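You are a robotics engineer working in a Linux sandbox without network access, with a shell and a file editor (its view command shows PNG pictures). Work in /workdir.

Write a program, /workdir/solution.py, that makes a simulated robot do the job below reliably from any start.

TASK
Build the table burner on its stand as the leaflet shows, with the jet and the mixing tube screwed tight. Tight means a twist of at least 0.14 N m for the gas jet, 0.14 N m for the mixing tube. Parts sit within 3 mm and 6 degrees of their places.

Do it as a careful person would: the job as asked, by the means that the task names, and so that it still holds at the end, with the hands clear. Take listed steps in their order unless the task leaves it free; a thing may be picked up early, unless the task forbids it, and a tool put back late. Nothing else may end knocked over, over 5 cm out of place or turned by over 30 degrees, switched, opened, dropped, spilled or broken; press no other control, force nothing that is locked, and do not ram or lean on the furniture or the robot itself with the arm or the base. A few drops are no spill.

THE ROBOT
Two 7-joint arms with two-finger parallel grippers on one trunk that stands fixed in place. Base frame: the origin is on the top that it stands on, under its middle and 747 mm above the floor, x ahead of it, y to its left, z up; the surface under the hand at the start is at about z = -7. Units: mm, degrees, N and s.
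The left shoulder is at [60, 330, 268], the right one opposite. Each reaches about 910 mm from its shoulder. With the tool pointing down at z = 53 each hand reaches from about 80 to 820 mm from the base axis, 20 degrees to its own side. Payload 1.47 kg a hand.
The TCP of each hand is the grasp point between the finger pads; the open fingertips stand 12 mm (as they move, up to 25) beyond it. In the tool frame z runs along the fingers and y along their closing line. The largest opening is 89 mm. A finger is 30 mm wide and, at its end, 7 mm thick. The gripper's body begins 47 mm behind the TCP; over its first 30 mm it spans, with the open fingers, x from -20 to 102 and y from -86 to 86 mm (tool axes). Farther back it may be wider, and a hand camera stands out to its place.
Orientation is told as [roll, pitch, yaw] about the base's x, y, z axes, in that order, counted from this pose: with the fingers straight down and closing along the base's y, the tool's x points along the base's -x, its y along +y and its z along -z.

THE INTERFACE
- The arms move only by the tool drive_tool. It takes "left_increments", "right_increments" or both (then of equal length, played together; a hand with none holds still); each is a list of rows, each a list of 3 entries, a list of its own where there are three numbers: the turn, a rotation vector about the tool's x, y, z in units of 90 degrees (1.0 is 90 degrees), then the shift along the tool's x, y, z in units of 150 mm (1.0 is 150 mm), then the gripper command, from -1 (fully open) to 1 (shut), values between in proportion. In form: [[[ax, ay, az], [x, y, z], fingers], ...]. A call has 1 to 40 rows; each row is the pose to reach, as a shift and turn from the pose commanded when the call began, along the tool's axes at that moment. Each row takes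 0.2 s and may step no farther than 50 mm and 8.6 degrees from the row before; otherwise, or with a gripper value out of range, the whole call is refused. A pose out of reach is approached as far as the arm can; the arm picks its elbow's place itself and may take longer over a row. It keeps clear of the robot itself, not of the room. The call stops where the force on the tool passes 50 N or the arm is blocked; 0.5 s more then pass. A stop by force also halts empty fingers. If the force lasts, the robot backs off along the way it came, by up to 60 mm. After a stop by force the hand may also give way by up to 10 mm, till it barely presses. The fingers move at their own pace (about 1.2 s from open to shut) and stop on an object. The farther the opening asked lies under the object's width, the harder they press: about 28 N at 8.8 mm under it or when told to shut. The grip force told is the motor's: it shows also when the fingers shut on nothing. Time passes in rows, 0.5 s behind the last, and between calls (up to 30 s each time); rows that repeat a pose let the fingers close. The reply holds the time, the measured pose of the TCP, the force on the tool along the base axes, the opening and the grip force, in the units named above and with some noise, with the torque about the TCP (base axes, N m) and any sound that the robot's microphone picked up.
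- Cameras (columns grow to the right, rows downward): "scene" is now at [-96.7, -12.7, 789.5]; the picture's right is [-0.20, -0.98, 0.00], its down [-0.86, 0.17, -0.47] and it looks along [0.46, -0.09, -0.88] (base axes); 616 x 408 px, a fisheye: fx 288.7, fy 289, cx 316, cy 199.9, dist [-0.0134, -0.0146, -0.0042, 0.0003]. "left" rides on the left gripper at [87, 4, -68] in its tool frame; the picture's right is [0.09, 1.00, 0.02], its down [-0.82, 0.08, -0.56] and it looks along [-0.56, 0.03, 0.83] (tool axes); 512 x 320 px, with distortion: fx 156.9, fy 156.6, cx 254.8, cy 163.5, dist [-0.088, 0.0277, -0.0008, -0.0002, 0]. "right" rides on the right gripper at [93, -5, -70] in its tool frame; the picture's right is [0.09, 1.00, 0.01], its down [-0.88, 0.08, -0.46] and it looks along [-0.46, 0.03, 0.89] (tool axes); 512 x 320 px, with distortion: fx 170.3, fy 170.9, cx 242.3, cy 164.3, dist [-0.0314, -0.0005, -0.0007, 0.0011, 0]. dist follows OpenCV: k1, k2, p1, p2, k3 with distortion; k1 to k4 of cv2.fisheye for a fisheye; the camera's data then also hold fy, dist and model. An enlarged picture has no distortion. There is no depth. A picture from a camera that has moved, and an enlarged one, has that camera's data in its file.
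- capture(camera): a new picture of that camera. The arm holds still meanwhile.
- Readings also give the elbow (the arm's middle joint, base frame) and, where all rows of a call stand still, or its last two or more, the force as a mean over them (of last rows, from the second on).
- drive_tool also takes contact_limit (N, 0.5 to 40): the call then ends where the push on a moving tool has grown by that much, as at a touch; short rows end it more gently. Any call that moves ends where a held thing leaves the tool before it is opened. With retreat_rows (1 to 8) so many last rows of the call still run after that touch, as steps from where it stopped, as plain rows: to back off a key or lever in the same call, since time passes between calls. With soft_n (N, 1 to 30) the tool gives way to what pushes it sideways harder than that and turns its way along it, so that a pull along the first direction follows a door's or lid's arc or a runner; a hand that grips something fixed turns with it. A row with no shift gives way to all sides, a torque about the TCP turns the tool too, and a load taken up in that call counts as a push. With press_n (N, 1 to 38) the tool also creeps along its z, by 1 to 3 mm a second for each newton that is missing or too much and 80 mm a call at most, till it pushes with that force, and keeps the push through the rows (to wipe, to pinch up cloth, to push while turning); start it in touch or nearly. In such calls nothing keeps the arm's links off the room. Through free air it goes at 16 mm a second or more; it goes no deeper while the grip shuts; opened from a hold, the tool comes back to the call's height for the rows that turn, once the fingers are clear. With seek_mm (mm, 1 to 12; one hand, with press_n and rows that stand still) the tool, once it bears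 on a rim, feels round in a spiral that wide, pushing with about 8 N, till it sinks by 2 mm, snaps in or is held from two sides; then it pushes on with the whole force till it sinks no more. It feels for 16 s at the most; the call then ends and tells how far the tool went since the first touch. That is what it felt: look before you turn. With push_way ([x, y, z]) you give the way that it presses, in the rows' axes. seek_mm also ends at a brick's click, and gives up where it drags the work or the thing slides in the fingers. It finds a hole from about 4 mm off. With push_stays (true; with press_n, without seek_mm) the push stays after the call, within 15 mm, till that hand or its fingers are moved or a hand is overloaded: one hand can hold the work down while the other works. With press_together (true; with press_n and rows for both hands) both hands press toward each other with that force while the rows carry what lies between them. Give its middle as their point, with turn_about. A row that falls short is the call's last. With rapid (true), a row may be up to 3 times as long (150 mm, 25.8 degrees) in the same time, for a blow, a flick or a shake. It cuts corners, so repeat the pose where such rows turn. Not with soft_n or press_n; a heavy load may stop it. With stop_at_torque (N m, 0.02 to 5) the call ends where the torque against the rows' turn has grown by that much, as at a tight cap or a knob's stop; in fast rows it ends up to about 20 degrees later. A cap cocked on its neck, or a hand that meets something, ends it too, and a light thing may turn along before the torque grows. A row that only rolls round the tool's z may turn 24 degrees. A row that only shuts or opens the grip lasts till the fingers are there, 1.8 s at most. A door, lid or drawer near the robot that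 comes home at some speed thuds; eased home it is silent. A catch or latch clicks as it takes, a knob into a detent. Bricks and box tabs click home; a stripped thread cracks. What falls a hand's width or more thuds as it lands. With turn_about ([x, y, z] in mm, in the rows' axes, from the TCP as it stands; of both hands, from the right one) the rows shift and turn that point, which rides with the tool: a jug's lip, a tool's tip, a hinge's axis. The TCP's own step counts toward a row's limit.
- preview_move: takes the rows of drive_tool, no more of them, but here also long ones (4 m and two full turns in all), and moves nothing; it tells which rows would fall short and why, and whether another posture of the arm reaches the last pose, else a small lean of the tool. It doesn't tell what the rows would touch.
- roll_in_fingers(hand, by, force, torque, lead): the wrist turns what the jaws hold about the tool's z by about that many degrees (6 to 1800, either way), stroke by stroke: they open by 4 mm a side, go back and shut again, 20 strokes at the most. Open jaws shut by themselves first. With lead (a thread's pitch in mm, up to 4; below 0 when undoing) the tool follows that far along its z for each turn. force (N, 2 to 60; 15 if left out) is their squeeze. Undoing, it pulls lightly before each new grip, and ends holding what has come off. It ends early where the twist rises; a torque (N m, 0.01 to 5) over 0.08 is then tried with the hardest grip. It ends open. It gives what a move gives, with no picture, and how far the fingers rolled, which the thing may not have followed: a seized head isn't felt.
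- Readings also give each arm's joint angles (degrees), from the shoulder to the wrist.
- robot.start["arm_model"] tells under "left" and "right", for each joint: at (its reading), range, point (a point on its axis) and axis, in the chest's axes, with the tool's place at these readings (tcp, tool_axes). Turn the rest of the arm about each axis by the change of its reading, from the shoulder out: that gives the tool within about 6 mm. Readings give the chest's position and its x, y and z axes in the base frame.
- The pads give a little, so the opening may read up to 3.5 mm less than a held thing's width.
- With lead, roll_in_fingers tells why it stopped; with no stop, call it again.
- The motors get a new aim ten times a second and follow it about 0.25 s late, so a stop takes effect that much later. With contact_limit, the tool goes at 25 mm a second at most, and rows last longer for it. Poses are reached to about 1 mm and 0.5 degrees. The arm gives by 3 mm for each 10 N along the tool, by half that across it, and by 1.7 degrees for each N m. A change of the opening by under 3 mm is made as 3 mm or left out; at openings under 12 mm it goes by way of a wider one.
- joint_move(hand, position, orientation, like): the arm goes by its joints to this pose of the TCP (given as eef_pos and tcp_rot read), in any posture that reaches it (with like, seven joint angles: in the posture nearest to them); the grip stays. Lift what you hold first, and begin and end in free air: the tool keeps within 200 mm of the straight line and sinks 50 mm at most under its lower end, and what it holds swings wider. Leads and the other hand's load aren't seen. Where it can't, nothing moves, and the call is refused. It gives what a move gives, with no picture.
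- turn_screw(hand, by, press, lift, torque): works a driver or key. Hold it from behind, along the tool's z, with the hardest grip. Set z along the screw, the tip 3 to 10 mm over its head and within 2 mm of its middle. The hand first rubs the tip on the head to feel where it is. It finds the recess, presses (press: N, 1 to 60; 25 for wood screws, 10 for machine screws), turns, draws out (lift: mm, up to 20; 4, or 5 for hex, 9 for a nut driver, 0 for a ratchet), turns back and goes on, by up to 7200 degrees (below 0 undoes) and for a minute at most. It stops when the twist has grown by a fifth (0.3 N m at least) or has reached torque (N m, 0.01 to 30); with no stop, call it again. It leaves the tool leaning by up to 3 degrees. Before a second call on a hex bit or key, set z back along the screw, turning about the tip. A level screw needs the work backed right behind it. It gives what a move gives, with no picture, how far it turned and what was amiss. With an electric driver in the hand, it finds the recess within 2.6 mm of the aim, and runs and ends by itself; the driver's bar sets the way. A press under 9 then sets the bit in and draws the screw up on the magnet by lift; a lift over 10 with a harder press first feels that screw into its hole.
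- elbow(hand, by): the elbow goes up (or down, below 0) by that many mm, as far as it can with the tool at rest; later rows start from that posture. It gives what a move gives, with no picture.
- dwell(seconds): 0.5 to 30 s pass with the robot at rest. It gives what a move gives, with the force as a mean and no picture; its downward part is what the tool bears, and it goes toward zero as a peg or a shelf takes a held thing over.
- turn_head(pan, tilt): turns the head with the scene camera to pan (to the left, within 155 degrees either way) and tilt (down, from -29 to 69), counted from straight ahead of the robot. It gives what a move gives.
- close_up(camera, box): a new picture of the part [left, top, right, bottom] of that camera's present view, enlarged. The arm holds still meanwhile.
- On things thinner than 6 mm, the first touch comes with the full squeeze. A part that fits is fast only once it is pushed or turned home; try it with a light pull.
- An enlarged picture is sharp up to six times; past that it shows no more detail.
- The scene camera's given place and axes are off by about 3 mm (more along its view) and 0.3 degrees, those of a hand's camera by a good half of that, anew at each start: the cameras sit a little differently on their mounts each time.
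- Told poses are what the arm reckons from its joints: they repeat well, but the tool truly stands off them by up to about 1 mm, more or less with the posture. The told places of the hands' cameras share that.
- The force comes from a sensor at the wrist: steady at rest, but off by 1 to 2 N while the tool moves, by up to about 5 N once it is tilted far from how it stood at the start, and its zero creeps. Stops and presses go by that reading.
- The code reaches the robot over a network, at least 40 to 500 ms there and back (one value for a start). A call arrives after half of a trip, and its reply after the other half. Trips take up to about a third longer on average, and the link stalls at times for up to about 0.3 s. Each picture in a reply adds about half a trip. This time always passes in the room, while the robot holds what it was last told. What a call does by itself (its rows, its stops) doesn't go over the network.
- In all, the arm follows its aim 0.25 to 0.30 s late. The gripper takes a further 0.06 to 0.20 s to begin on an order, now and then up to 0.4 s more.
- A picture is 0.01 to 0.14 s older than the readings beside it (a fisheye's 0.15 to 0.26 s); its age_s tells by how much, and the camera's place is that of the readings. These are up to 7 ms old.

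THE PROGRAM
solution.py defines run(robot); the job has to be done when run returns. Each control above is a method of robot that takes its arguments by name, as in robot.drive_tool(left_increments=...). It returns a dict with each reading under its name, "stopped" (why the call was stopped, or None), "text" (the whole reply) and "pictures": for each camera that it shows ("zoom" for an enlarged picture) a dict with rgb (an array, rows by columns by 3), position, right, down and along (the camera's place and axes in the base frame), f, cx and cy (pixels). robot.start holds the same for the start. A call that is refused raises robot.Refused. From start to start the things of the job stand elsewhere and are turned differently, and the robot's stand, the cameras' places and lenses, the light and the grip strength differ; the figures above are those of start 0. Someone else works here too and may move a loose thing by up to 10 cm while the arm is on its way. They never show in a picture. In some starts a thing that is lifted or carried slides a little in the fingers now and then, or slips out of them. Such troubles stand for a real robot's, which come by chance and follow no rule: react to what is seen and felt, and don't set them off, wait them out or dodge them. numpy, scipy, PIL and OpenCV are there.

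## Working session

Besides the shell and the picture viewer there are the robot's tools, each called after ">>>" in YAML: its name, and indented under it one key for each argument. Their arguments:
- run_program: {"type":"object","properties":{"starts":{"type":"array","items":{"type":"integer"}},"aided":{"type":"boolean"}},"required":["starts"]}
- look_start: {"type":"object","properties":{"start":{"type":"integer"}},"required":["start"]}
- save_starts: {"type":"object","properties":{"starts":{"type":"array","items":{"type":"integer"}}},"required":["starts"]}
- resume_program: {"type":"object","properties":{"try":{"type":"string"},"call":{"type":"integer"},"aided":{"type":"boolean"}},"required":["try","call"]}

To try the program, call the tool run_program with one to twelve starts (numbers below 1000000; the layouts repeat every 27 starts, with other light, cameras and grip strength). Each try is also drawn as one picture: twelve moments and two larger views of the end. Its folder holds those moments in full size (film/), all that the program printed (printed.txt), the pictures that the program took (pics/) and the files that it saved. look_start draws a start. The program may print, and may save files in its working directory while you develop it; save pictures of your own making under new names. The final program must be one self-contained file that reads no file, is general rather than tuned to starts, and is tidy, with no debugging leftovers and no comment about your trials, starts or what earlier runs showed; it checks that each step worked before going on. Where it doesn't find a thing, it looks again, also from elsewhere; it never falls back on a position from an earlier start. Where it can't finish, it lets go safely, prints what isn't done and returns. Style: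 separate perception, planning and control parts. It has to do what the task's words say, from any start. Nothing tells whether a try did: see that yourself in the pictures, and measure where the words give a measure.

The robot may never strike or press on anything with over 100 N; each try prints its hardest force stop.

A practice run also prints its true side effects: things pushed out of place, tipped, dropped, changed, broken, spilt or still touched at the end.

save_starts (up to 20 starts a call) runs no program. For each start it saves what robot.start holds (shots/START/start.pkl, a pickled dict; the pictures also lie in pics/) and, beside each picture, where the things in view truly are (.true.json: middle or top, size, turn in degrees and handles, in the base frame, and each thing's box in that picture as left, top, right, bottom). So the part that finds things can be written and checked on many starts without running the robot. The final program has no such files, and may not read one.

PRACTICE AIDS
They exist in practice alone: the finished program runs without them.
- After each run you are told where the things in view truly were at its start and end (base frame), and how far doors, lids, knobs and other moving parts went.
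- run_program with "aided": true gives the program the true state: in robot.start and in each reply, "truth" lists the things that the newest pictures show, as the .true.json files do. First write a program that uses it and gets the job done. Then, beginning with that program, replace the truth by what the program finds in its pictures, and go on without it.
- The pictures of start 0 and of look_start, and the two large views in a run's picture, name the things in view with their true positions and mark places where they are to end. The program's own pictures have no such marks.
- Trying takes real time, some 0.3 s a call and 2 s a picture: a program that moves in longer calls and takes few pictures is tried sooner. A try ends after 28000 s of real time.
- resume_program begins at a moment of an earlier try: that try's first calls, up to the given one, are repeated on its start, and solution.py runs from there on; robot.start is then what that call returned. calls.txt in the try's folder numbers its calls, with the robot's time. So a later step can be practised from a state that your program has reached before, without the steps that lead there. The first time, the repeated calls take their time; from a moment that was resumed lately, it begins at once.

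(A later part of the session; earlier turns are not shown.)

```bash
cd /workdir && cat dev/src/40_planning.py
```

```text
# ----------------------------------------------------------------------------------------------
# Planning: grasps, places, postures and routes that keep the arm clear of everything.
# ----------------------------------------------------------------------------------------------

FULL_OPENING = 89.0
JAW_PLAY = 14.0             # how much wider than a part the jaws are as they come and go
PAD_HALF_WIDTH, PAD_LENGTH = 15.0, 38.0
PARK_POSTURE = (35, -50, -42, 128, -30, 95)


def fingertip_reach(opening):
    """How far the fingertips stand beyond the TCP; they swing on links as they shut."""
    return math.sqrt(55 ** 2 - (opening / 2 - 9) ** 2) - 30


def finger_points(opening, tip):
    """Points on the edges and faces of both fingers, in the tool frame."""
    section = [(thickness, back) for back in (0, 5) for thickness in (0, 7)]
    section += [(thickness, back) for back in (11, 20, 30, 40, 52) for thickness in (0, 15)]
    return np.array([(x, side * (opening / 2 + thickness), tip - back) for side in (-1, 1)
                     for x in np.linspace(-PAD_HALF_WIDTH, PAD_HALF_WIDTH, 5) for thickness, back in section])


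def hand_balls(opening, tip):
    """Balls (x, y, z, radius) that cover the hand, in the tool frame."""
    knuckles = [(x, side * (opening / 2 + out), z, 18) for side in (-1, 1) for x in (-6, 6)
                for out, z in ((12, -35), (26, -50), (26, -70), (12, -90))]
    palm = [(0, y, -76, 28) for y in (-25, 0, 25)]
    camera = [(x, 0, z, 27) for x, z in ((45, -76), (68, -70), (88, -64), (88, -84), (70, -110), (50, -130))]
    body = [(0, 0, z, 58) for z in (-125, -165, -205)]
    return np.r_[np.pad(finger_points(opening, tip), ((0, 0), (0, 1))), knuckles, palm, camera, body]


def solid_balls(solid, pose):
    """Balls that cover a held part."""
    rings = [(radius * math.cos(angle), radius * math.sin(angle), height)
             for share in (0, 0.33, 0.67) for radius, height in solid.corners + share * solid.sides
             for angle in np.radians(range(0, 360, 45))]
    return np.pad(pose.to_world(np.unique(np.round(np.array(rings) / 4) * 4, axis=0)), ((0, 0), (0, 1)))


def tool_down(origin, yaw):
    return Frame.along(origin, -UP, -direction(yaw))


class Chain:
    """The kinematics of one arm. All methods work on batches of postures."""
    WILLINGNESS = np.array([1, 1, 0.3, 1, 1, 1, 6])     # how readily each joint moves in a search
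    MARGINS = np.array([12, 8, 12, 2, 12, 8, 18])       # kept from the ends of each joint's range

    def __init__(self, model, chest):
        self.zero = np.array(model["at"])
        self.low, self.high = np.array(model["range"]).T
        self.points = chest.to_world(np.array(model["point"] + [model["tcp"]]))
        self.axes = unit(model["axis"]) @ chest.axes.T
        self.tool_axes = chest.axes @ Rotation.from_matrix(np.array(model["tool_axes"]).T).as_matrix()
        self.shoulder = self.points[0]

    def forward(self, postures):
        """The joints' places with the TCP as the last, the joints' axes, and the tool's axes."""
        angles = np.radians(np.atleast_2d(postures) - self.zero)
        turn = np.tile(np.eye(3), (len(angles), 1, 1))
        points, axes = [np.tile(self.shoulder, (len(angles), 1))], []
        for k, axis in enumerate(self.axes):
            axes.append(turn @ axis)
            cross, angle = np.cross(np.eye(3), axis), angles[:, k, None, None]
            turn = turn @ (np.eye(3) + np.sin(angle) * cross + (1 - np.cos(angle)) * (cross @ cross))
            points.append(points[-1] + turn @ (self.points[k + 1] - self.points[k]))
        return np.stack(points, 1), np.stack(axes, 1), turn @ self.tool_axes

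    def tool(self, posture):
        points, _, axes = self.forward(posture)
        return Frame(points[0, -1], axes[0])

    def seeds(self, tool):
        """Postures to search from: facing the tool, with the elbow swung to various places."""
        x, y, _ = tool.at(-250) - self.shoulder
        facing = math.degrees(math.atan2(y, x)) * self.axes[0, 2]
        lean = np.interp(math.hypot(x, y), (150, 650), (-25, 50))
        return [(facing - 0.8 * swing, lean, swing, 145 - lean, 0, 45, 0) for swing in (0, -35, 35, -75, 75)]

    def solve(self, tools, seeds):
        """The posture for each tool frame that is found from its seed, and its strain; infinite where it fails."""
        origins, axes = np.array([tool.origin for tool in tools]), np.array([tool.axes for tool in tools])
        postures = np.array(seeds, float)
        for _ in range(22):
            points, joint_axes, tool_axes = self.forward(postures)
            turns = Rotation.from_matrix(axes @ tool_axes.transpose(0, 2, 1)).as_rotvec()
            misses = np.c_[(origins - points[:, -1]) / 300, turns]
            effects = np.dstack([np.cross(joint_axes, points[:, -1:] - points[:, :-1]) / 300, joint_axes])
            willing = effects * self.WILLINGNESS[:, None] ** 2
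            system = effects.transpose(0, 2, 1) @ willing + 0.002 * np.eye(6)
            steps = np.degrees(willing @ np.linalg.solve(system, misses[..., None]))[..., 0]
            steps[:, :6] /= np.maximum(abs(steps[:, :6]).max(1, keepdims=True) / 25, 1)
            postures[:, :6] = np.clip(postures + steps, self.low, self.high)[:, :6]
            postures[:, 6] = (postures[:, 6] + steps[:, 6] + 180) % 360 - 180
        room = np.minimum(postures - self.low, self.high - postures) - self.MARGINS
        agility = np.linalg.svd(effects, compute_uv=False)[:, -1]
        strain = np.exp(-np.maximum(room, 0) / 12).sum(1) + 0.15 / (agility + 1e-6)
        strain += (postures[:, 2] / 100) ** 2 + (postures[:, 4] / 130) ** 2
        good = (np.linalg.norm(misses, axis=1) < 0.004) & (room.min(1) > 0) & (agility > 0.08)
        return postures, np.where(good, strain, np.inf)


class Room:
    """Distances to all that the arm must not touch."""
    FLOOR_GAIN = 5.0        # heights are known well, so a gap over the table or a board counts this many times
    SIDE_ROOM = 340.0       # how far the arms may go outward of their shoulders
    MAST_RADIUS, BASE_RADIUS, PLATE_SIDE = 90.0, 72.0, 160.0

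    def __init__(self, bench, shoulders, without=()):
        self.bench, self.shoulders, self.things = bench, shoulders, bench.others(*without)

    def _furniture(self, points):
        """The leaflet, the wall that it leans on, and the bounds at the sides."""
        leaflet = self.bench.leaflet
        x, y, z = leaflet.frame.to_local(points).T
        slope = unit((-LEAFLET_HEIGHT, 0.9 * LEAFLET_DEPTH))
        yield np.max([slope[0] * (x + leaflet.depth / 2) + slope[1] * z, abs(y) - leaflet.width / 2,
                      z - LEAFLET_HEIGHT * leaflet.width], axis=0)
        corners = leaflet.frame.to_world(np.array([(leaflet.depth, side * leaflet.width, 0) for side in (-1, 1)]) / 2)
        yield np.max(corners[:, 0] - 0.15 * abs(points[:, 1:2] - corners[:, 1]), axis=1) - points[:, 0]
        yield abs(self.shoulders[0][1]) + self.SIDE_ROOM - abs(points[:, 1])

    def _robot(self, points):
        """The camera mast, and the arms' columns on their plates."""
        yield np.linalg.norm(points[:, :2], axis=1) - self.MAST_RADIUS
        for shoulder in self.shoulders:
            offset = points - shoulder
            yield np.maximum(np.linalg.norm(offset[:, :2], axis=1), offset[:, 2]) - self.BASE_RADIUS
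            yield np.maximum(abs(offset[:, :2]).max(1) - self.PLATE_SIDE / 2, self.FLOOR_GAIN * points[:, 2])

    def _floor(self, points, radii):
        over_table = points[:, 2] - radii - self.bench.table
        yield self.FLOOR_GAIN * over_table
        for board in self.bench.boards:
            over_board = over_table - BOARD_HEIGHT * self.bench.scale
            yield np.maximum(board.outside_by(points) - radii, self.FLOOR_GAIN * over_board)

    def gaps(self, centres, radii, far=60.0):
        """The least gap, up to far, for each line of balls."""
        points = centres.reshape(-1, 3)
        radii = np.broadcast_to(radii, centres.shape[:-1]).ravel()
        gaps = np.min([*self._furniture(points), *self._robot(points)], axis=0) - radii
        gaps = np.min([gaps, *self._floor(points, radii)], axis=0, initial=far)
        for solid, pose in self.things:
            apart = np.linalg.norm(points - solid.middle(pose), axis=1) - math.hypot(solid.radius, solid.length / 2)
            near = apart - radii < gaps
            gaps[near] = np.minimum(gaps[near], solid.distance(pose, points[near]) - radii[near])
        return gaps.reshape(len(centres), -1).min(1)

    def hand_gaps(self, tools, balls):
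        return self.gaps(np.array([tool.to_world(balls[:, :3]) for tool in tools]), balls[:, 3])

    def arm_gaps(self, chain, postures, balls):
        """The least gap of arm and hand in each posture, counting the arm's own shoulder housing."""
        points, axes, tool_axes = chain.forward(postures)
        links = np.stack([points[:, 2], points[:, 6]] + [points[:, 3] + share * (points[:, 4] - points[:, 3])
                                                         for share in np.linspace(0, 1, 5)], 1)
        hand = points[:, -1:] + balls[:, :3] @ tool_axes.transpose(0, 2, 1)
        centres, radii = np.concatenate([links, hand], 1), np.r_[[62.0] * links.shape[1], balls[:, 3]]
        housing = chain.shoulder - 70 * axes[:, 1] * chain.axes[0, 2]
        own = np.min(np.linalg.norm(centres - housing[:, None], axis=2) - radii, axis=1) - self.BASE_RADIUS
        return np.minimum(self.gaps(centres, radii), own)


@dataclass
class Grip:
    """How the jaws hold a part."""
    width: float
    in_hand: Frame          # the part's frame in the tool frame
    cost: float = 0.0
    for_fitting: bool = False


@dataclass
class Move:
    """Go by the joints to the entry, and from there in a straight line to the goal."""
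    side: str
    posture: np.ndarray
    entry: Frame
    goal: Frame
    cost: float
    grip: Grip = None


def crowding(gaps):
    """What it costs to work with so little room."""
    return np.where(gaps > 0, 8 * np.exp(-np.maximum(gaps, 0) / 5) + np.exp(-np.maximum(gaps, 0) / 25), np.inf)


def grips_from_above(part, scale):
    """Grips along the axis; off the pads' middle where something stands close by."""
    radius, low, _ = scale * np.array(part.bands[0])
    foot = low + fingertip_reach(2 * radius)
    return [Grip(2 * radius, Frame.along((offset, 0, foot), -UP, (1, 0, 0)), 0.15 * abs(offset), True)
            for offset in (0, -7, 7)]


def slanted_grips(part, scale, slants):
    """Grips in which the axis crosses the pads at a slant, with a long enough line of contact."""
    solid, grips = Solid(part, scale), []
    for band, slant, offset, bite in itertools.product(part.bands, slants, (-7, 0, 7), (4, 8, 14, 22)):
        radius, low, high = scale * np.array(band)
        tip, axis = fingertip_reach(2 * radius), -direction(0, slant)
        in_hand = Frame.along(np.array([offset, 0, tip - bite]) - axis * (low + high) / 2, axis, (0, 1, 0))
        x, _, z = in_hand.to_world(np.arange(low, high)[:, None] * UP).T
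        contact = np.sum((abs(x) < PAD_HALF_WIDTH - 1) & (z < tip - 1) & (z > tip - PAD_LENGTH))
        balls = hand_balls(2 * radius, tip)
        if contact >= 7 and np.min(solid.distance(in_hand, balls[:, :3]) - balls[:, 3]) > -0.5:
            grips.append(Grip(2 * radius, in_hand, 18 / contact + 2 / bite))
    return grips


class Planner:
    """Chooses moves from the bench as it is known and the postures in which the arms stand."""
    STAND_OFF, TRAVEL_GAP = 55.0, 22.0

    def __init__(self, bench, chains, postures):
        self.bench, self.chains, self.postures = bench, chains, postures

    def room(self, *without):
        return Room(self.bench, [chain.shoulder for chain in self.chains.values()], without)

    def _moves(self, side, entries, goals, costs, balls, room):
        """The moves that this arm can make, cheapest first, each with the index of its goal."""
        chain = self.chains[side]
        options = [(k, seed) for k in np.argsort(costs)[:150] if np.isfinite(costs[k])
                   for seed in chain.seeds(goals[k])]
        if not options:
            return []
        indices, seeds = zip(*options)
        at_goal, goal_strain = chain.solve([goals[k] for k in indices], seeds)
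        at_entry, entry_strain = chain.solve([entries[k] for k in indices], at_goal)
        totals = np.take(costs, indices) + np.maximum(goal_strain, entry_strain)
        totals += np.linalg.norm((at_entry - self.postures(side)) * (1, 1, 1, 1, 1, 1, 0.5), axis=1) / 200
        totals[abs(at_entry - at_goal).max(1) > 50] = np.inf
        alive = np.flatnonzero(np.isfinite(totals))
        if len(alive):
            totals[alive] += 0.5 * crowding(room.arm_gaps(chain, at_goal[alive], balls[balls[:, 3] > 0]))
            totals[alive] += 0.5 * crowding(room.arm_gaps(chain, at_entry[alive], balls))
        moves = {}
        for option in np.argsort(totals):
            k = indices[option]
            if np.isfinite(totals[option]) and k not in moves:
                moves[k] = Move(side, at_entry[option], entries[k], goals[k], totals[option])
        return list(moves.items())

    def _visits(self, side, tools, balls, room):
        return dict(self._moves(side, tools, tools, crowding(room.hand_gaps(tools, balls) - 10), balls, room))

    def viewpoints(self, side, tools):
        """Ways to bring the open hand to any of the tool frames, best first."""
        balls = hand_balls(FULL_OPENING, fingertip_reach(FULL_OPENING))
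        return list(self._visits(side, tools, balls, self.room()).values())

    def _grasps(self, part, options):
        """Moves for the (grip, frame of the part) options, cheapest first."""
        solid, room, found = self.bench.solid(part), self.room(part), []
        for width in {grip.width for grip, _ in options}:
            grips, frames = zip(*(option for option in options if option[0].width == width))
            tip = fingertip_reach(width)
            balls = hand_balls(width + JAW_PLAY, tip)
            goals = [frame @ grip.in_hand.inverse() for grip, frame in zip(grips, frames)]
            overlaps = [tip - solid.middle(grip.in_hand)[2] + solid.depth_under_middle(grip.in_hand.axis)
                        for grip in grips]
            entries = [goal.shifted(-goal.axis * (overlap + self.STAND_OFF)) for goal, overlap in zip(goals, overlaps)]
            gaps = np.min([room.hand_gaps([goal.shifted(share * (entry.origin - goal.origin))
                                           for goal, entry in zip(goals, entries)], balls)
                           for share in (0, 0.3, 0.65)], axis=0)
            costs = crowding(gaps) + [grip.cost + 4 * abs(goal.axes[2, 1]) for grip, goal in zip(grips, goals)]
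            for side in self.chains:
                found += [replace(move, grip=grips[k]) for k, move in
                          self._moves(side, entries, goals, costs, balls, room)]
        return sorted(found, key=lambda move: move.cost)

    def _grasp_options(self, part):
        """The pairs of a grip and a frame of the part in which the hand comes from somewhere above."""
        pose, scale = self.bench.poses[part], self.bench.scale
        tilt = angle_between(pose.axis, UP)
        if is_standing(pose):
            frames = [Frame.along(pose.origin, pose.axis, direction(yaw)) for yaw in range(0, 360, 15)]
            leans = (25, 45)
        else:
            ends = [pose] + [Frame.along(pose.at(self.bench.solid(part).length), -pose.axis)] * part.reversible
            level = np.cross(UP, pose.axis)
            frames = [Frame.along(end.origin, end.axis, turn_about(end.axis, flip + roll) @ level)
                      for end in ends for flip in (0, 180) for roll in (-15, 0, 15)]
            leans = (-25, -12, 0, 12, 24, 35, 45, 55, 63)
        grips = slanted_grips(part, scale, [sign * (tilt - lean) for lean in leans for sign in (-1, 1)])
        return [(grip, frame) for grip, frame in itertools.product(grips, frames)
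                if (frame.axes @ grip.in_hand.axes[2])[2] < -0.35]

    def grasps(self, part):
        """Ways to take the part, best first: from above for fitting, or else so that it can be put down better."""
        pose, plans = self.bench.poses[part], []
        if angle_between(pose.axis, UP) < 12:
            frames = [Frame.along(pose.origin, pose.axis, direction(yaw)) for yaw in range(0, 360, 10)]
            plans = self._grasps(part, list(itertools.product(grips_from_above(part, self.bench.scale), frames)))
        if plans and plans[0].cost < 6:
            return plans
        spots, kinds = {side: self.free_spots(part, side) for side in self.chains}, set()
        for move in self._grasps(part, self._grasp_options(part)):
            kind = (move.side, move.grip.width, *np.round(move.grip.in_hand.axis, 2))
            if len(plans) > 3 and move.cost + 2.5 > min(plan.cost for plan in plans):
                break
            if kind not in kinds:
                kinds.add(kind)
                plans += [replace(move, cost=move.cost + 1 + placing.cost)
                          for placing in self.set_downs(part, move.side, move.grip, spots[move.side])[:1]]
        return sorted(plans, key=lambda plan: plan.cost)

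    def _placings(self, part, side, grip, frames, rise):
        """Moves that bring the held part down to the frames, by their index and cheapest first."""
        room = self.room(part)
        balls = hand_balls(grip.width + JAW_PLAY, fingertip_reach(grip.width))
        goals = [frame @ grip.in_hand.inverse() for frame in frames]
        entries = [goal.shifted(rise * UP) for goal in goals]
        gaps = np.minimum(room.hand_gaps(goals, balls),
                          room.hand_gaps([goal.shifted(-self.STAND_OFF * goal.axis) for goal in goals], balls))
        return dict(self._moves(side, entries, goals, crowding(gaps - 4), balls, room))

    def free_spots(self, part, side):
        """Level places with room all round, within easy reach of the arm."""
        bench = self.bench
        spots = grid_around(np.array([330.0, 0, 0]), 450, 15)
        spots = spots[spots[:, 0] > 170]
        spots[:, 2] = bench.ground(spots)
        reach = np.linalg.norm((spots - self.chains[side].shoulder)[:, :2], axis=1)
        costs = 0.2 * abs(reach - 380) - self.room(part).gaps((spots + 25 * UP)[:, None], 0, far=100)
        for board in bench.boards:
            costs[abs(board.outside_by(spots)) < 45] += 100
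        chosen = []
        for _ in range(4):
            chosen.append(spots[np.argmin(costs)])
            costs[np.linalg.norm(spots - chosen[-1], axis=1) < 60] += 100
        return chosen

    def set_downs(self, part, side, grip, spots):
        """Ways to stand the held part on one of the spots, or else to lay it where it is easy to stand up."""
        places = list(itertools.product(spots, range(0, 360, 20)))
        upright = [Frame.along(spot, UP, direction(yaw)) for spot, yaw in places]
        moves = list(self._placings(part, side, grip, upright, 45).values())
        if moves and moves[0].cost < 5:
            return moves
        solid, tilt, lying = self.bench.solid(part), part.tilts[0], []
        for spot, yaw in places:
            axis = direction(yaw, tilt)
            foot = solid.centred(spot + solid.depth_under_middle(axis) * UP, axis).origin
            lying.append(Frame.along(foot, axis, direction(yaw + 90) * (1 if grip.in_hand.axis[0] < 0 else -1)))
        next_tools = [Frame.along(frame.at(solid.length / 2) + 15 * UP, -direction(yaw, tilt - 45), UP)
                      for frame, (_, yaw) in zip(lying, places)]
        next_moves = self._visits(side, next_tools, hand_balls(2 * solid.radius + JAW_PLAY, 0), self.room(part))
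        moves += [replace(move, cost=move.cost + next_moves[k].cost + 1.5)
                  for k, move in self._placings(part, side, grip, lying, 45).items() if k in next_moves]
        return sorted(moves, key=lambda move: move.cost)

    def hovers(self, part, side, grip, foot):
        """Ways to hold the part upright with its foot at a place over the stand."""
        frames = [Frame.along(foot, UP, direction(yaw)) for yaw in range(0, 360, 10)]
        return list(self._placings(part, side, grip, frames, 20).values())

    def _passable(self, chain, start, goal, balls, room, least):
        steps = np.linspace(start, goal, math.ceil(abs(goal - start).max() / 2.5) + 2)
        tcps = chain.forward(steps)[0][:, -1]
        detour = np.linalg.norm(tcps - np.linspace(tcps[0], tcps[-1], len(tcps)), axis=1).max()
        if detour > 150 or tcps[:, 2].min() < min(tcps[0, 2], tcps[-1, 2]) - 30:
            return False
        gaps = room.arm_gaps(chain, steps, balls)
        from_ends = np.minimum(gaps[0] + 2 * np.arange(len(gaps)), gaps[-1] + 2 * np.arange(len(gaps))[::-1])
        return bool(np.all(gaps >= np.minimum(from_ends - 6, least)))

    def route(self, side, goal, balls, *without):
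        """Postures that lead to the goal in joint moves, with up to two stopovers."""
        chain, room, start = self.chains[side], self.room(*without), self.postures(side)
        ends = [start, goal, (start + goal) / 2]
        shifts = np.array([(0, 0, 70), (0, 0, 160), (0, 0, 260), (-80, 0, 110), (120, 0, 110)])
        raised = [(chain.tool(end).shifted(shift), end) for end in ends for shift in shifts]
        stopovers = list(chain.solve(*zip(*raised))[0])
        stopovers += [np.r_[swing, PARK_POSTURE[1:], end[6]] for swing in (35, 70) for end in ends]
        stopovers = list(itertools.compress(stopovers, room.arm_gaps(chain, stopovers, balls) > self.TRAVEL_GAP))
        nodes = [start, goal] + stopovers
        paths = [(0, *via, 1) for count in range(3) for via in itertools.permutations(range(2, len(nodes)), count)]
        paths.sort(key=lambda path: sum(20 + np.linalg.norm(nodes[a] - nodes[b]) for a, b in zip(path, path[1:])))
        passable = functools.cache(lambda a, b, least: self._passable(chain, nodes[a], nodes[b], balls, room, least))
        for least, path in itertools.product((self.TRAVEL_GAP, 6), paths):
            if all(passable(a, b, least) for a, b in zip(path, path[1:])):
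                return [nodes[k] for k in path[1:]]
        raise NoWay(f"the {side} arm has no clear way")
```

```bash
cd /workdir && cat dev/src/50_control.py dev/src/60_job.py dev/debug.py
```

```text
# ----------------------------------------------------------------------------------------------
# Control: the calls to the robot, and what its replies tell.
# ----------------------------------------------------------------------------------------------

TOOL_AT_ZERO = np.diag([-1.0, 1.0, -1.0])


class Camera:
    """Takes enlarged pictures of places in the room."""

    def __init__(self, robot, name):
        self.robot, self.name, self.lens = robot, name, robot.start["pictures"][name]
        self.correction = Frame(np.zeros(3))

    def enlarge(self, frame, point, reach):
        """A picture of all within reach of the point, with the camera standing at frame."""
        facing = Frame.along(point, point - frame.origin, frame.axes[:, 0])
        local = frame.to_local(facing.to_world(reach * np.array([direction(angle) for angle in range(0, 360, 45)])))
        off_axis = np.minimum(np.arctan2(np.hypot(local[:, 0], local[:, 1]), local[:, 2]), 1.1)
        radius = off_axis if self.lens["model"] == "fisheye" else np.tan(off_axis)
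        radius = radius * (1 + self.lens["dist"][0] * np.minimum(radius, 1) ** 2)
        pixels = (self.lens["cx"], self.lens["cy"]) + self.lens["f"] * radius[:, None] * unit(local[:, :2])
        size = np.array(self.lens["rgb"].shape[1::-1])
        low = np.clip(pixels.min(0), 0, size - 24)
        box = [int(edge) for edge in (*low, *np.clip(pixels.max(0), low + 24, size))]
        return self.robot.close_up(camera=self.name, box=box)["pictures"]["zoom"]


class Arm:
    """One arm with its gripper and hand camera."""

    def __init__(self, robot, side):
        start = robot.start
        self.robot, self.side, self.camera = robot, side, Camera(robot, side)
        self.chain = Chain(start["arm_model"][side],
                           Frame(np.array(start["chest position"]), np.array(start["chest axes"]).T))
        self._read(start)
        self.asked_opening = self.opening
        self.mount = self.tool.inverse() @ camera_frame(self.camera.lens)

    def _read(self, reply):
        """Takes in a reply's readings; returns why the call was stopped, if it was."""
        def reading(name):
            return np.array(reply[f"{self.side}_{name}"], float)

        turn = Rotation.from_euler("xyz", reading("tcp_rot"), degrees=True).as_matrix()
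        self.tool = Frame(reading("eef_pos"), turn @ TOOL_AT_ZERO)
        self.posture, self.force = reading("joint angles"), reading("ft_force")
        self.opening, self.squeeze = float(reading("grip_width")), float(reading("grasp_force"))
        return reply["stopped"]

    def _call(self, control, **arguments):
        try:
            return self._read(control(**arguments))
        except self.robot.Refused as refusal:
            raise NoWay(f"the robot refused a move: {refusal}") from refusal

    def _rows(self, goal, step):
        shift, turn = self.tool.to_local(goal.origin), self.tool.turn_to(goal)
        count = int(np.clip(math.ceil(max(np.linalg.norm(shift) / step, np.linalg.norm(turn) / 6)), 1, 38))
        fingers = float(np.clip(1 - 2 * self.asked_opening / FULL_OPENING, -1, 1))
        return [[(turn * share / 90).tolist(), (shift * share / 150).tolist(), fingers]
                for share in np.arange(1, count + 1) / count]

    def _drive(self, rows, **options):
        return self._call(self.robot.drive_tool, **{f"{self.side}_increments": rows}, **options)

    def can_glide(self, goal):
        reply = self.robot.preview_move(**{f"{self.side}_increments": self._rows(goal, 30)})
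        return "fall short" not in reply["text"]

    def glide(self, goal, step=25.0):
        """Moves the tool in a straight line through free air."""
        rows = self._rows(goal, step)
        stopped = self._drive(rows + rows[-1:])
        if stopped or self.tool.distance_to(goal) > 4:
            raise Setback(f"the {self.side} hand fell short: {stopped}")

    def feel(self, goal, force, step):
        """Moves the tool in a straight line, but stops at a push of that force; tells whether it did."""
        rows = self._rows(goal, step)
        return bool(self._drive(rows + rows[-1:], contact_limit=force))

    def swing(self, posture):
        """Goes to a posture by the joints."""
        goal = self.chain.tool(posture)
        orientation = Rotation.from_matrix(goal.axes @ TOOL_AT_ZERO).as_euler("xyz", degrees=True)
        stopped = self._call(self.robot.joint_move, hand=self.side, position=goal.origin.tolist(),
                             orientation=orientation.tolist(), like=[float(angle) for angle in posture])
        if stopped or self.tool.distance_to(goal) > 10:
            raise Setback(f"the {self.side} arm was stopped on its way: {stopped}")

    def set_opening(self, opening):
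        self.asked_opening = min(opening, FULL_OPENING)
        self._drive(self._rows(self.tool, 1) * 3)

    def press(self, force, rows=6, **options):
        """Pushes along the fingers with that force."""
        self._drive(self._rows(self.tool, 1) * rows, press_n=force, **options)

    def screw(self, angle, torque):
        """Turns what stands between the jaws on its thread; tells whether the twist rose to the torque."""
        stopped = self._call(self.robot.roll_in_fingers, hand=self.side, by=angle, torque=torque, lead=THREAD_PITCH)
        self.asked_opening = self.opening
        return "rose to the torque" in (stopped or "")

    def look(self, point, reach):
        return View(self.camera.enlarge(self.tool @ self.mount, point, reach), self.camera.correction)


# ----------------------------------------------------------------------------------------------
# The job
# ----------------------------------------------------------------------------------------------

class Job:
    SEARCH_ORDER = (STAND, GALLERY, TUBE, RING, SHUTTER, MANTLE, HEAD, JET, PEG, CHIMNEY)
    CALIBRATION_LOOKS = ((0, 0, 260), (90, -22, 180), (160, 22, 170), (200, -18, 190), (270, 10, 165))
    SQUEEZE = 7.0           # how far under a part's width the jaws are asked to go
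    TORQUE = 0.2            # N m

    def __init__(self, robot):
        self.robot, self.bench = robot, Bench()
        self.arms = {side: Arm(robot, side) for side in SIDES}
        self.scene_camera, self.scene_frame = Camera(robot, "scene"), None
        self.planner = Planner(self.bench, {side: arm.chain for side, arm in self.arms.items()},
                               lambda side: self.arms[side].posture)
        self.built = []

    # Getting about

    def park(self, arm):
        goal = np.r_[PARK_POSTURE, arm.posture[6]]
        if abs(goal - arm.posture).max() > 10:
            if self.bench.leaflet:
                self.travel(arm, goal)
            else:
                arm.swing(goal)

    def travel(self, arm, posture, part=None, grip=None):
        balls = hand_balls(arm.opening, fingertip_reach(arm.opening))
        if grip:
            balls = np.r_[balls, solid_balls(self.bench.solid(part), grip.in_hand)]
        for stop in self.planner.route(arm.side, posture, balls, part):
            arm.swing(stop)

    def enter(self, moves, part=None, grip=None):
        """Goes to the entry of the first move that works out, and returns that move."""
        for move in moves[:6]:
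            arm = self.arms[move.side]
            self.park(self.arms[SIDES[move.side == "left"]])
            near = arm.tool.distance_to(move.entry) < 25 and arm.tool.angle_to(move.entry) < 25
            try:
                if near and arm.can_glide(move.entry):
                    arm.glide(move.entry)
                else:
                    self.travel(arm, move.posture, part, grip)
            except NoWay:
                continue
            if move.goal is move.entry or arm.can_glide(move.goal):
                return move
        raise Setback("no way to get there")

    # Looking

    def overview(self):
        for arm in self.arms.values():
            self.park(arm)
        return stitch([self.scene_camera.enlarge(self.scene_frame, np.array([330.0, y, 0]), 275)
                       for y in (360, 0, -360)])

    def survey(self, picture=None):
        bench = self.bench
        survey = Survey(View(picture or self.overview(), self.scene_camera.correction), bench)
        bench.leaflet, bench.boards = survey.leaflet() or bench.leaflet, survey.boards()
        for part in self.built:
            survey.account_for(part, bench.poses[part])
        for part in self.SEARCH_ORDER:
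            if part not in self.built:
                pose = survey.find(part)
                if pose:
                    bench.poses[part] = pose

    def get_bearings(self):
        bench = self.bench
        self.robot.turn_head(pan=0, tilt=62)
        self.scene_frame = camera_frame(self.robot.capture(camera="scene")["pictures"]["scene"])
        picture = self.overview()
        survey = Survey(View(picture), bench)
        bench.leaflet = survey.leaflet()
        scores = {}
        for bench.scale in np.arange(0.92, 1.1, 0.025):
            scores[bench.scale] = best_of(survey.sightings(STAND, (0,))).score
        bench.scale = max(scores, key=scores.get)
        self.survey(picture)
        seen = bench.middle(STAND)
        middles, scales = zip(*(self.calibrate(self.arms[side]) for side in SIDES[::-1]))
        bench.scale = float(np.mean(scales))
        stand = bench.solid(STAND).centred(np.mean(middles, 0), UP)
        bench.table, bench.poses = stand.origin[2], {STAND: stand}
        turn = Rotation.align_vectors(self.scene_frame.to_local(bench.middle(STAND)), self.scene_frame.to_local(seen))
        self.scene_camera.correction = Frame(np.zeros(3), turn[0].as_matrix())

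    def calibrate(self, arm):
        """Looks at the stand from several sides to find the hand camera's true place, and the stand's."""
        bench, cameras, sights = self.bench, [], []
        solid = bench.solid(STAND)
        for yaw, lean, distance in self.CALIBRATION_LOOKS:
            target = arm.mount.origin + distance * direction(180, 30)
            turns = [tool_down(np.zeros(3), (yaw + more) * (1 if arm.side == "left" else -1)).axes
                     @ turn_about((0, 1, 0), lean) for more in (0, -20, 20)]
            self.enter(self.planner.viewpoints(arm.side, [Frame(bench.middle(STAND) - axes @ target, axes) for axes in turns]))
            view = arm.look(bench.middle(STAND), solid.radius + 12)
            sighting = locate(view, solid, bench.poses[STAND], (18, 15, 0), (20, 20, 0.3))
            cameras.append(view.camera)
            sights.append(view.camera.to_local(solid.middle(sighting.pose)) / bench.scale)
        middle, scale, arm.camera.correction, miss = calibrate(cameras, sights)
        return middle, scale

    def inspect(self, arm, part, reach):
        """Measures a loose part with the hand camera."""
        bench = self.bench
        solid, guess = bench.solid(part), bench.poses[part]
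        view = arm.look(bench.middle(part), math.hypot(solid.radius, solid.length / 2) + reach)
        standing = is_standing(guess)
        sighting = locate(view, solid, guess, (reach, reach, 0 if standing else 12), (10, 10, 0.2 if standing else 8))
        if sighting.score < 0.3:
            raise Setback(f"the {part.name} is not where it was")
        bench.poses[part] = Frame.along(sighting.pose.origin, guess.axis if standing else sighting.pose.axis, guess.axes[:, 0])

    def inspect_grip(self, arm, part, grip):
        """Measures how the part lies in the jaws."""
        solid, guess = self.bench.solid(part), arm.tool @ grip.in_hand
        view = arm.look(solid.middle(guess), math.hypot(solid.radius, solid.length / 2) + 5)
        sighting = locate(view, solid, guess, (6, 5, 6), (3, 3, 3))
        return replace(grip, in_hand=arm.tool.inverse() @ Frame.along(sighting.pose.origin, sighting.pose.axis, guess.axes[:, 0]))

    def inspect_built(self, arm, part, screens=()):
        bench = self.bench
        solid = bench.solid(part)
        view = arm.look(bench.middle(part), math.hypot(solid.radius, solid.length / 2) + 4)
        screens = [*screens, *((bench.solid(other), bench.poses[other]) for other in self.built if other is not part)]
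        return locate(view, solid, bench.poses[part], (4, 0, 0), (3, 3, 0.5), screens)

    # Handling

    def take(self, part):
        bench = self.bench
        for reach in (14, 8, 8, 8, 8):
            move = self.enter(self.planner.grasps(part))
            arm, before = self.arms[move.side], bench.poses[part]
            self.inspect(arm, part, reach)
            if reach < 10 and before.distance_to(bench.poses[part]) < 2.5 and before.angle_to(bench.poses[part]) < 4:
                break
        else:
            raise Setback(f"the {part.name} does not keep still")
        goal = bench.poses[part] @ before.inverse() @ move.goal
        arm.set_opening(move.grip.width + JAW_PLAY)
        arm.glide(goal.shifted(-goal.axis * (move.entry.distance_to(move.goal) - 45)))
        if arm.feel(goal, 4, 4) and arm.tool.distance_to(goal) > 2:
            arm.glide(move.entry)
            raise Setback(f"something is in the way to the {part.name}")
        arm.set_opening(move.grip.width - self.SQUEEZE)
        if abs(arm.opening - move.grip.width) > 3:
            arm.set_opening(move.grip.width + JAW_PLAY)
            arm.glide(move.entry)
            raise Setback(f"the jaws missed the {part.name}")
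        grip = replace(move.grip, in_hand=arm.tool.inverse() @ goal @ move.grip.in_hand)
        arm.glide(arm.tool.shifted(50 * UP), 12)
        return arm, grip

    def put_down(self, arm, part, grip):
        move = self.enter(self.planner.set_downs(part, arm.side, grip, self.planner.free_spots(part, arm.side)), part, grip)
        place = move.goal @ grip.in_hand
        grip = self.inspect_grip(arm, part, grip)
        goal = place @ grip.in_hand.inverse()
        arm.glide(goal.shifted(6 * UP), 12)
        arm.feel(goal.shifted(-5 * UP), 3, 0.8)
        arm.set_opening(grip.width + JAW_PLAY)
        self.bench.poses[part] = place
        arm.glide(arm.tool.shifted(-60 * arm.tool.axis), 12)

    def fit_in(self, arm, part, grip):
        bench = self.bench
        solid, stand = bench.solid(part), bench.poses[STAND]
        top = max(bench.poses[other].at(bench.solid(other).length)[2] for other in (STAND, *self.built))
        self.enter(self.planner.hovers(part, arm.side, grip, np.r_[stand.origin[:2], top + 5]), part, grip)
        rim = bench.poses[part.host].at(bench.solid(part.host).length)[2]
        for gap in (12, 2.5):
            grip = self.inspect_grip(arm, part, grip)
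            host = self.inspect_built(arm, part.host, [(solid, arm.tool @ grip.in_hand)])
            mouth = np.r_[host.pose.at(bench.solid(part.host).length)[:2], rim]
            goal = arm.tool.shifted(mouth + gap * UP - (arm.tool @ grip.in_hand).origin)
            arm.glide(goal, 8)
        seat = stand.at(part.seat * bench.scale)[2]
        home = goal.shifted((seat - rim - gap) * UP)
        for force in (3, 6, 12):
            touched = arm.feel(home.shifted(-3 * UP), force, 1)
            print('   INSERT', part.name, force, touched, np.round(arm.tool.origin - home.origin, 2), arm.force, 'rim', rim - seat)
            if not touched:
                touched = arm.feel(home.shifted(-25 * UP), force, 1)
                print('   INSERT', part.name, force, touched, np.round(arm.tool.origin - home.origin, 2), arm.force)
            if part.threaded:
                break
        if part.threaded:
            print('   SCREW', arm.screw(1800, self.TORQUE), np.round(arm.tool.origin - home.origin, 2))
        else:
            arm.press(12, 10)
            print('   PRESS', np.round(arm.tool.origin - home.origin, 2), arm.force)
        arm.set_opening(grip.width + JAW_PLAY)
        self.built.append(part)
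        bench.poses[part] = Frame(np.r_[mouth[:2], seat])
        arm.glide(arm.tool.shifted((max(top, seat + solid.length) + 65 - arm.tool.origin[2]) * UP), 12)
        self.inspect_built(arm, part)

    def build_in(self, part):
        self.survey()
        for _ in range(4):
            arm, grip = self.take(part)
            if grip.for_fitting:
                self.fit_in(arm, part, grip)
                return
            self.put_down(arm, part, grip)
        raise Setback(f"the {part.name} will not stand")

    def run(self):
        self.get_bearings()
        for part in BUILD_ORDER:
            self.build_in(part)
        for arm in self.arms.values():
            self.park(arm)


def run(robot):
    Job(robot).run()


# ======== development logging (not part of the final program) ========
import pickle, time, traceback, builtins, sys
np.set_printoptions(precision=2, suppress=True, linewidth=200)
_LOG = []; _REC = []; _T = {}; _NOW = [0]
def _log(*a):
    line = f"[{_NOW[0]:5.0f}] " + " ".join(str(x) for x in a); _LOG.append(line)
    with open('log.txt', 'a') as f: f.write(line + '\n')
def print(*a):
    _log('P', *a)
    if not str(a[0]).startswith('  '): builtins.print(*a)
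class _Spy:
    def __init__(s, r):
        s._r = r; s.start = r.start; s.Refused = r.Refused
        for t in r.start.get('truth', []): _T[t['name']] = t
    def __getattr__(s, name):
        f = getattr(s._r, name)
        def call(**k):
            try: r = f(**k)
            except s._r.Refused as e:
                _log('  REFUSED', name, e); raise
            _NOW[0] = r.get('time', _NOW[0])
            side = k.get('hand') or ('left' if 'left_increments' in k else 'right' if 'right_increments' in k else None)
            if name == 'preview_move':
                if 'short' in r['text']: _log('  PREVIEW', r['text'][:200])
            elif side:
                extra = r['text'].split('head pan')[1].split('\n', 1)[1:] if 'head pan' in r['text'] else r['text']
                opts = {a: b for a, b in k.items() if a not in ('hand', 'position', 'orientation', 'like') and 'incr' not in a}
                _log('  .', name[:5], side[0], opts or '', r[side + '_eef_pos'], r[side + '_tcp_rot'], 'F', r[side + '_ft_force'], 'w', r[side + '_grip_width'], r[side + '_grasp_force'],
                     ('q %s dq %.0f' % (np.round(r[side + '_joint angles']).astype(int), abs(np.array(r[side + '_joint angles']) - k['like']).max())) if 'like' in k else '', *[e.replace('\n', ' | ')[:220] for e in extra])
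            for t in r.get('truth', []):
                o = _T.get(t['name']); _T[t['name']] = t
                if o and (np.linalg.norm(np.subtract(o['centre'], t['centre'])) > 1.5 or abs(o['tilt'] - t['tilt']) > 1): _log('  T', t['name'], t['centre'], 'tilt', t['tilt'])
            return r
        return call
def _wrap(owner, name, after):
    f = getattr(owner, name) if owner else globals()[name]
    def g(*a, **k):
        t = time.process_time(); r = f(*a, **k); after(r, time.process_time() - t, *a, **k); return r
    if owner: setattr(owner, name, g)
    else: globals()[name] = g
def _ax(a): return 'az %.0f tilt %.1f' % (math.degrees(math.atan2(a[1], a[0])), angle_between(a, UP))
def _init(r, t, self, part, scale): self.name = part.name; self.scale = scale
_wrap(Solid, '__init__', _init)
def _vinit(r, t, self, picture, correction=None): self.picture = picture
_wrap(View, '__init__', _vinit)
def _loc(r, t, view, solid, guess, reach, slack, screens=()):
    who = sys._getframe(2).f_code.co_name
    _log(f' LOC{len(_REC)}', who, solid.name, 'score %.2f' % r.score, 'foot', r.pose.origin, 'd', solid.middle(r.pose) - solid.middle(guess), _ax(r.pose.axis), 'dang %.1f' % angle_between(guess.axis, r.pose.axis))
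    _REC.append(dict(who=who, pic=dict(view.picture, rgb=np.uint8(view.rgb)), cam=(view.camera.origin, view.camera.axes), part=solid.name, scale=solid.scale, guess=(guess.origin, guess.axes), pose=(r.pose.origin, r.pose.axes), score=r.score, reach=reach, slack=slack,
                     screens=[(s.name, p.origin, p.axes) for s, p in screens], tools={s: (a.tool.origin, a.tool.axes, a.opening) for s, a in _JOB[0].arms.items()}))
_wrap(None, 'locate', _loc)
_wrap(None, 'calibrate', lambda r, t, *a: _log(' CAL', r[0], 'scale %.4f' % r[1], r[2].origin, Rotation.from_matrix(r[2].axes).as_rotvec(degrees=True), 'miss %.2f' % r[3]))
def _find(r, t, self, part, *a, **k):
    if r is not self.bench.poses.get(part) or r is None: _log(' FIND', part.name, None if r is None else (r.origin, _ax(r.axis), round(self.check(part, r).score, 2)), '%.1fs' % t)
_wrap(Survey, 'find', _find)
def _gr(r, t, self, part, *a, **k):
    m = r[0] if r else None
    _log(' GRASPS', part.name, len(r), '%.1fs' % t, m and f'{m.side} cost {m.cost:.1f} w {m.grip.width:.1f} slant {angle_between(m.grip.in_hand.axis, -UP):.0f} lean {angle_between(m.goal.axis, -UP):.0f} camup {m.goal.axes[2, 0]:.1f} fit {m.grip.for_fitting} {m.grip.in_hand.origin}')
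_wrap(Planner, 'grasps', _gr)
_wrap(Job, 'inspect_grip', lambda r, t, self, *a, **k: _log(' INHAND', r.in_hand.origin, r.in_hand.axis * 57.3))
_JOB = []
_wrap(Job, '__init__', lambda r, t, self, *a: _JOB.append(self))
_run = run
def run(robot):
    t = time.time()
    try: _run(_Spy(robot))
    except Exception: _log(traceback.format_exc()); builtins.print(traceback.format_exc()[-700:])
    builtins.print('real %.0f s, cpu %.0f s, sim %.0f s' % (time.time() - t, time.process_time(), _NOW[0]))
    pickle.dump(_REC, open('rec.pkl', 'wb'))
```

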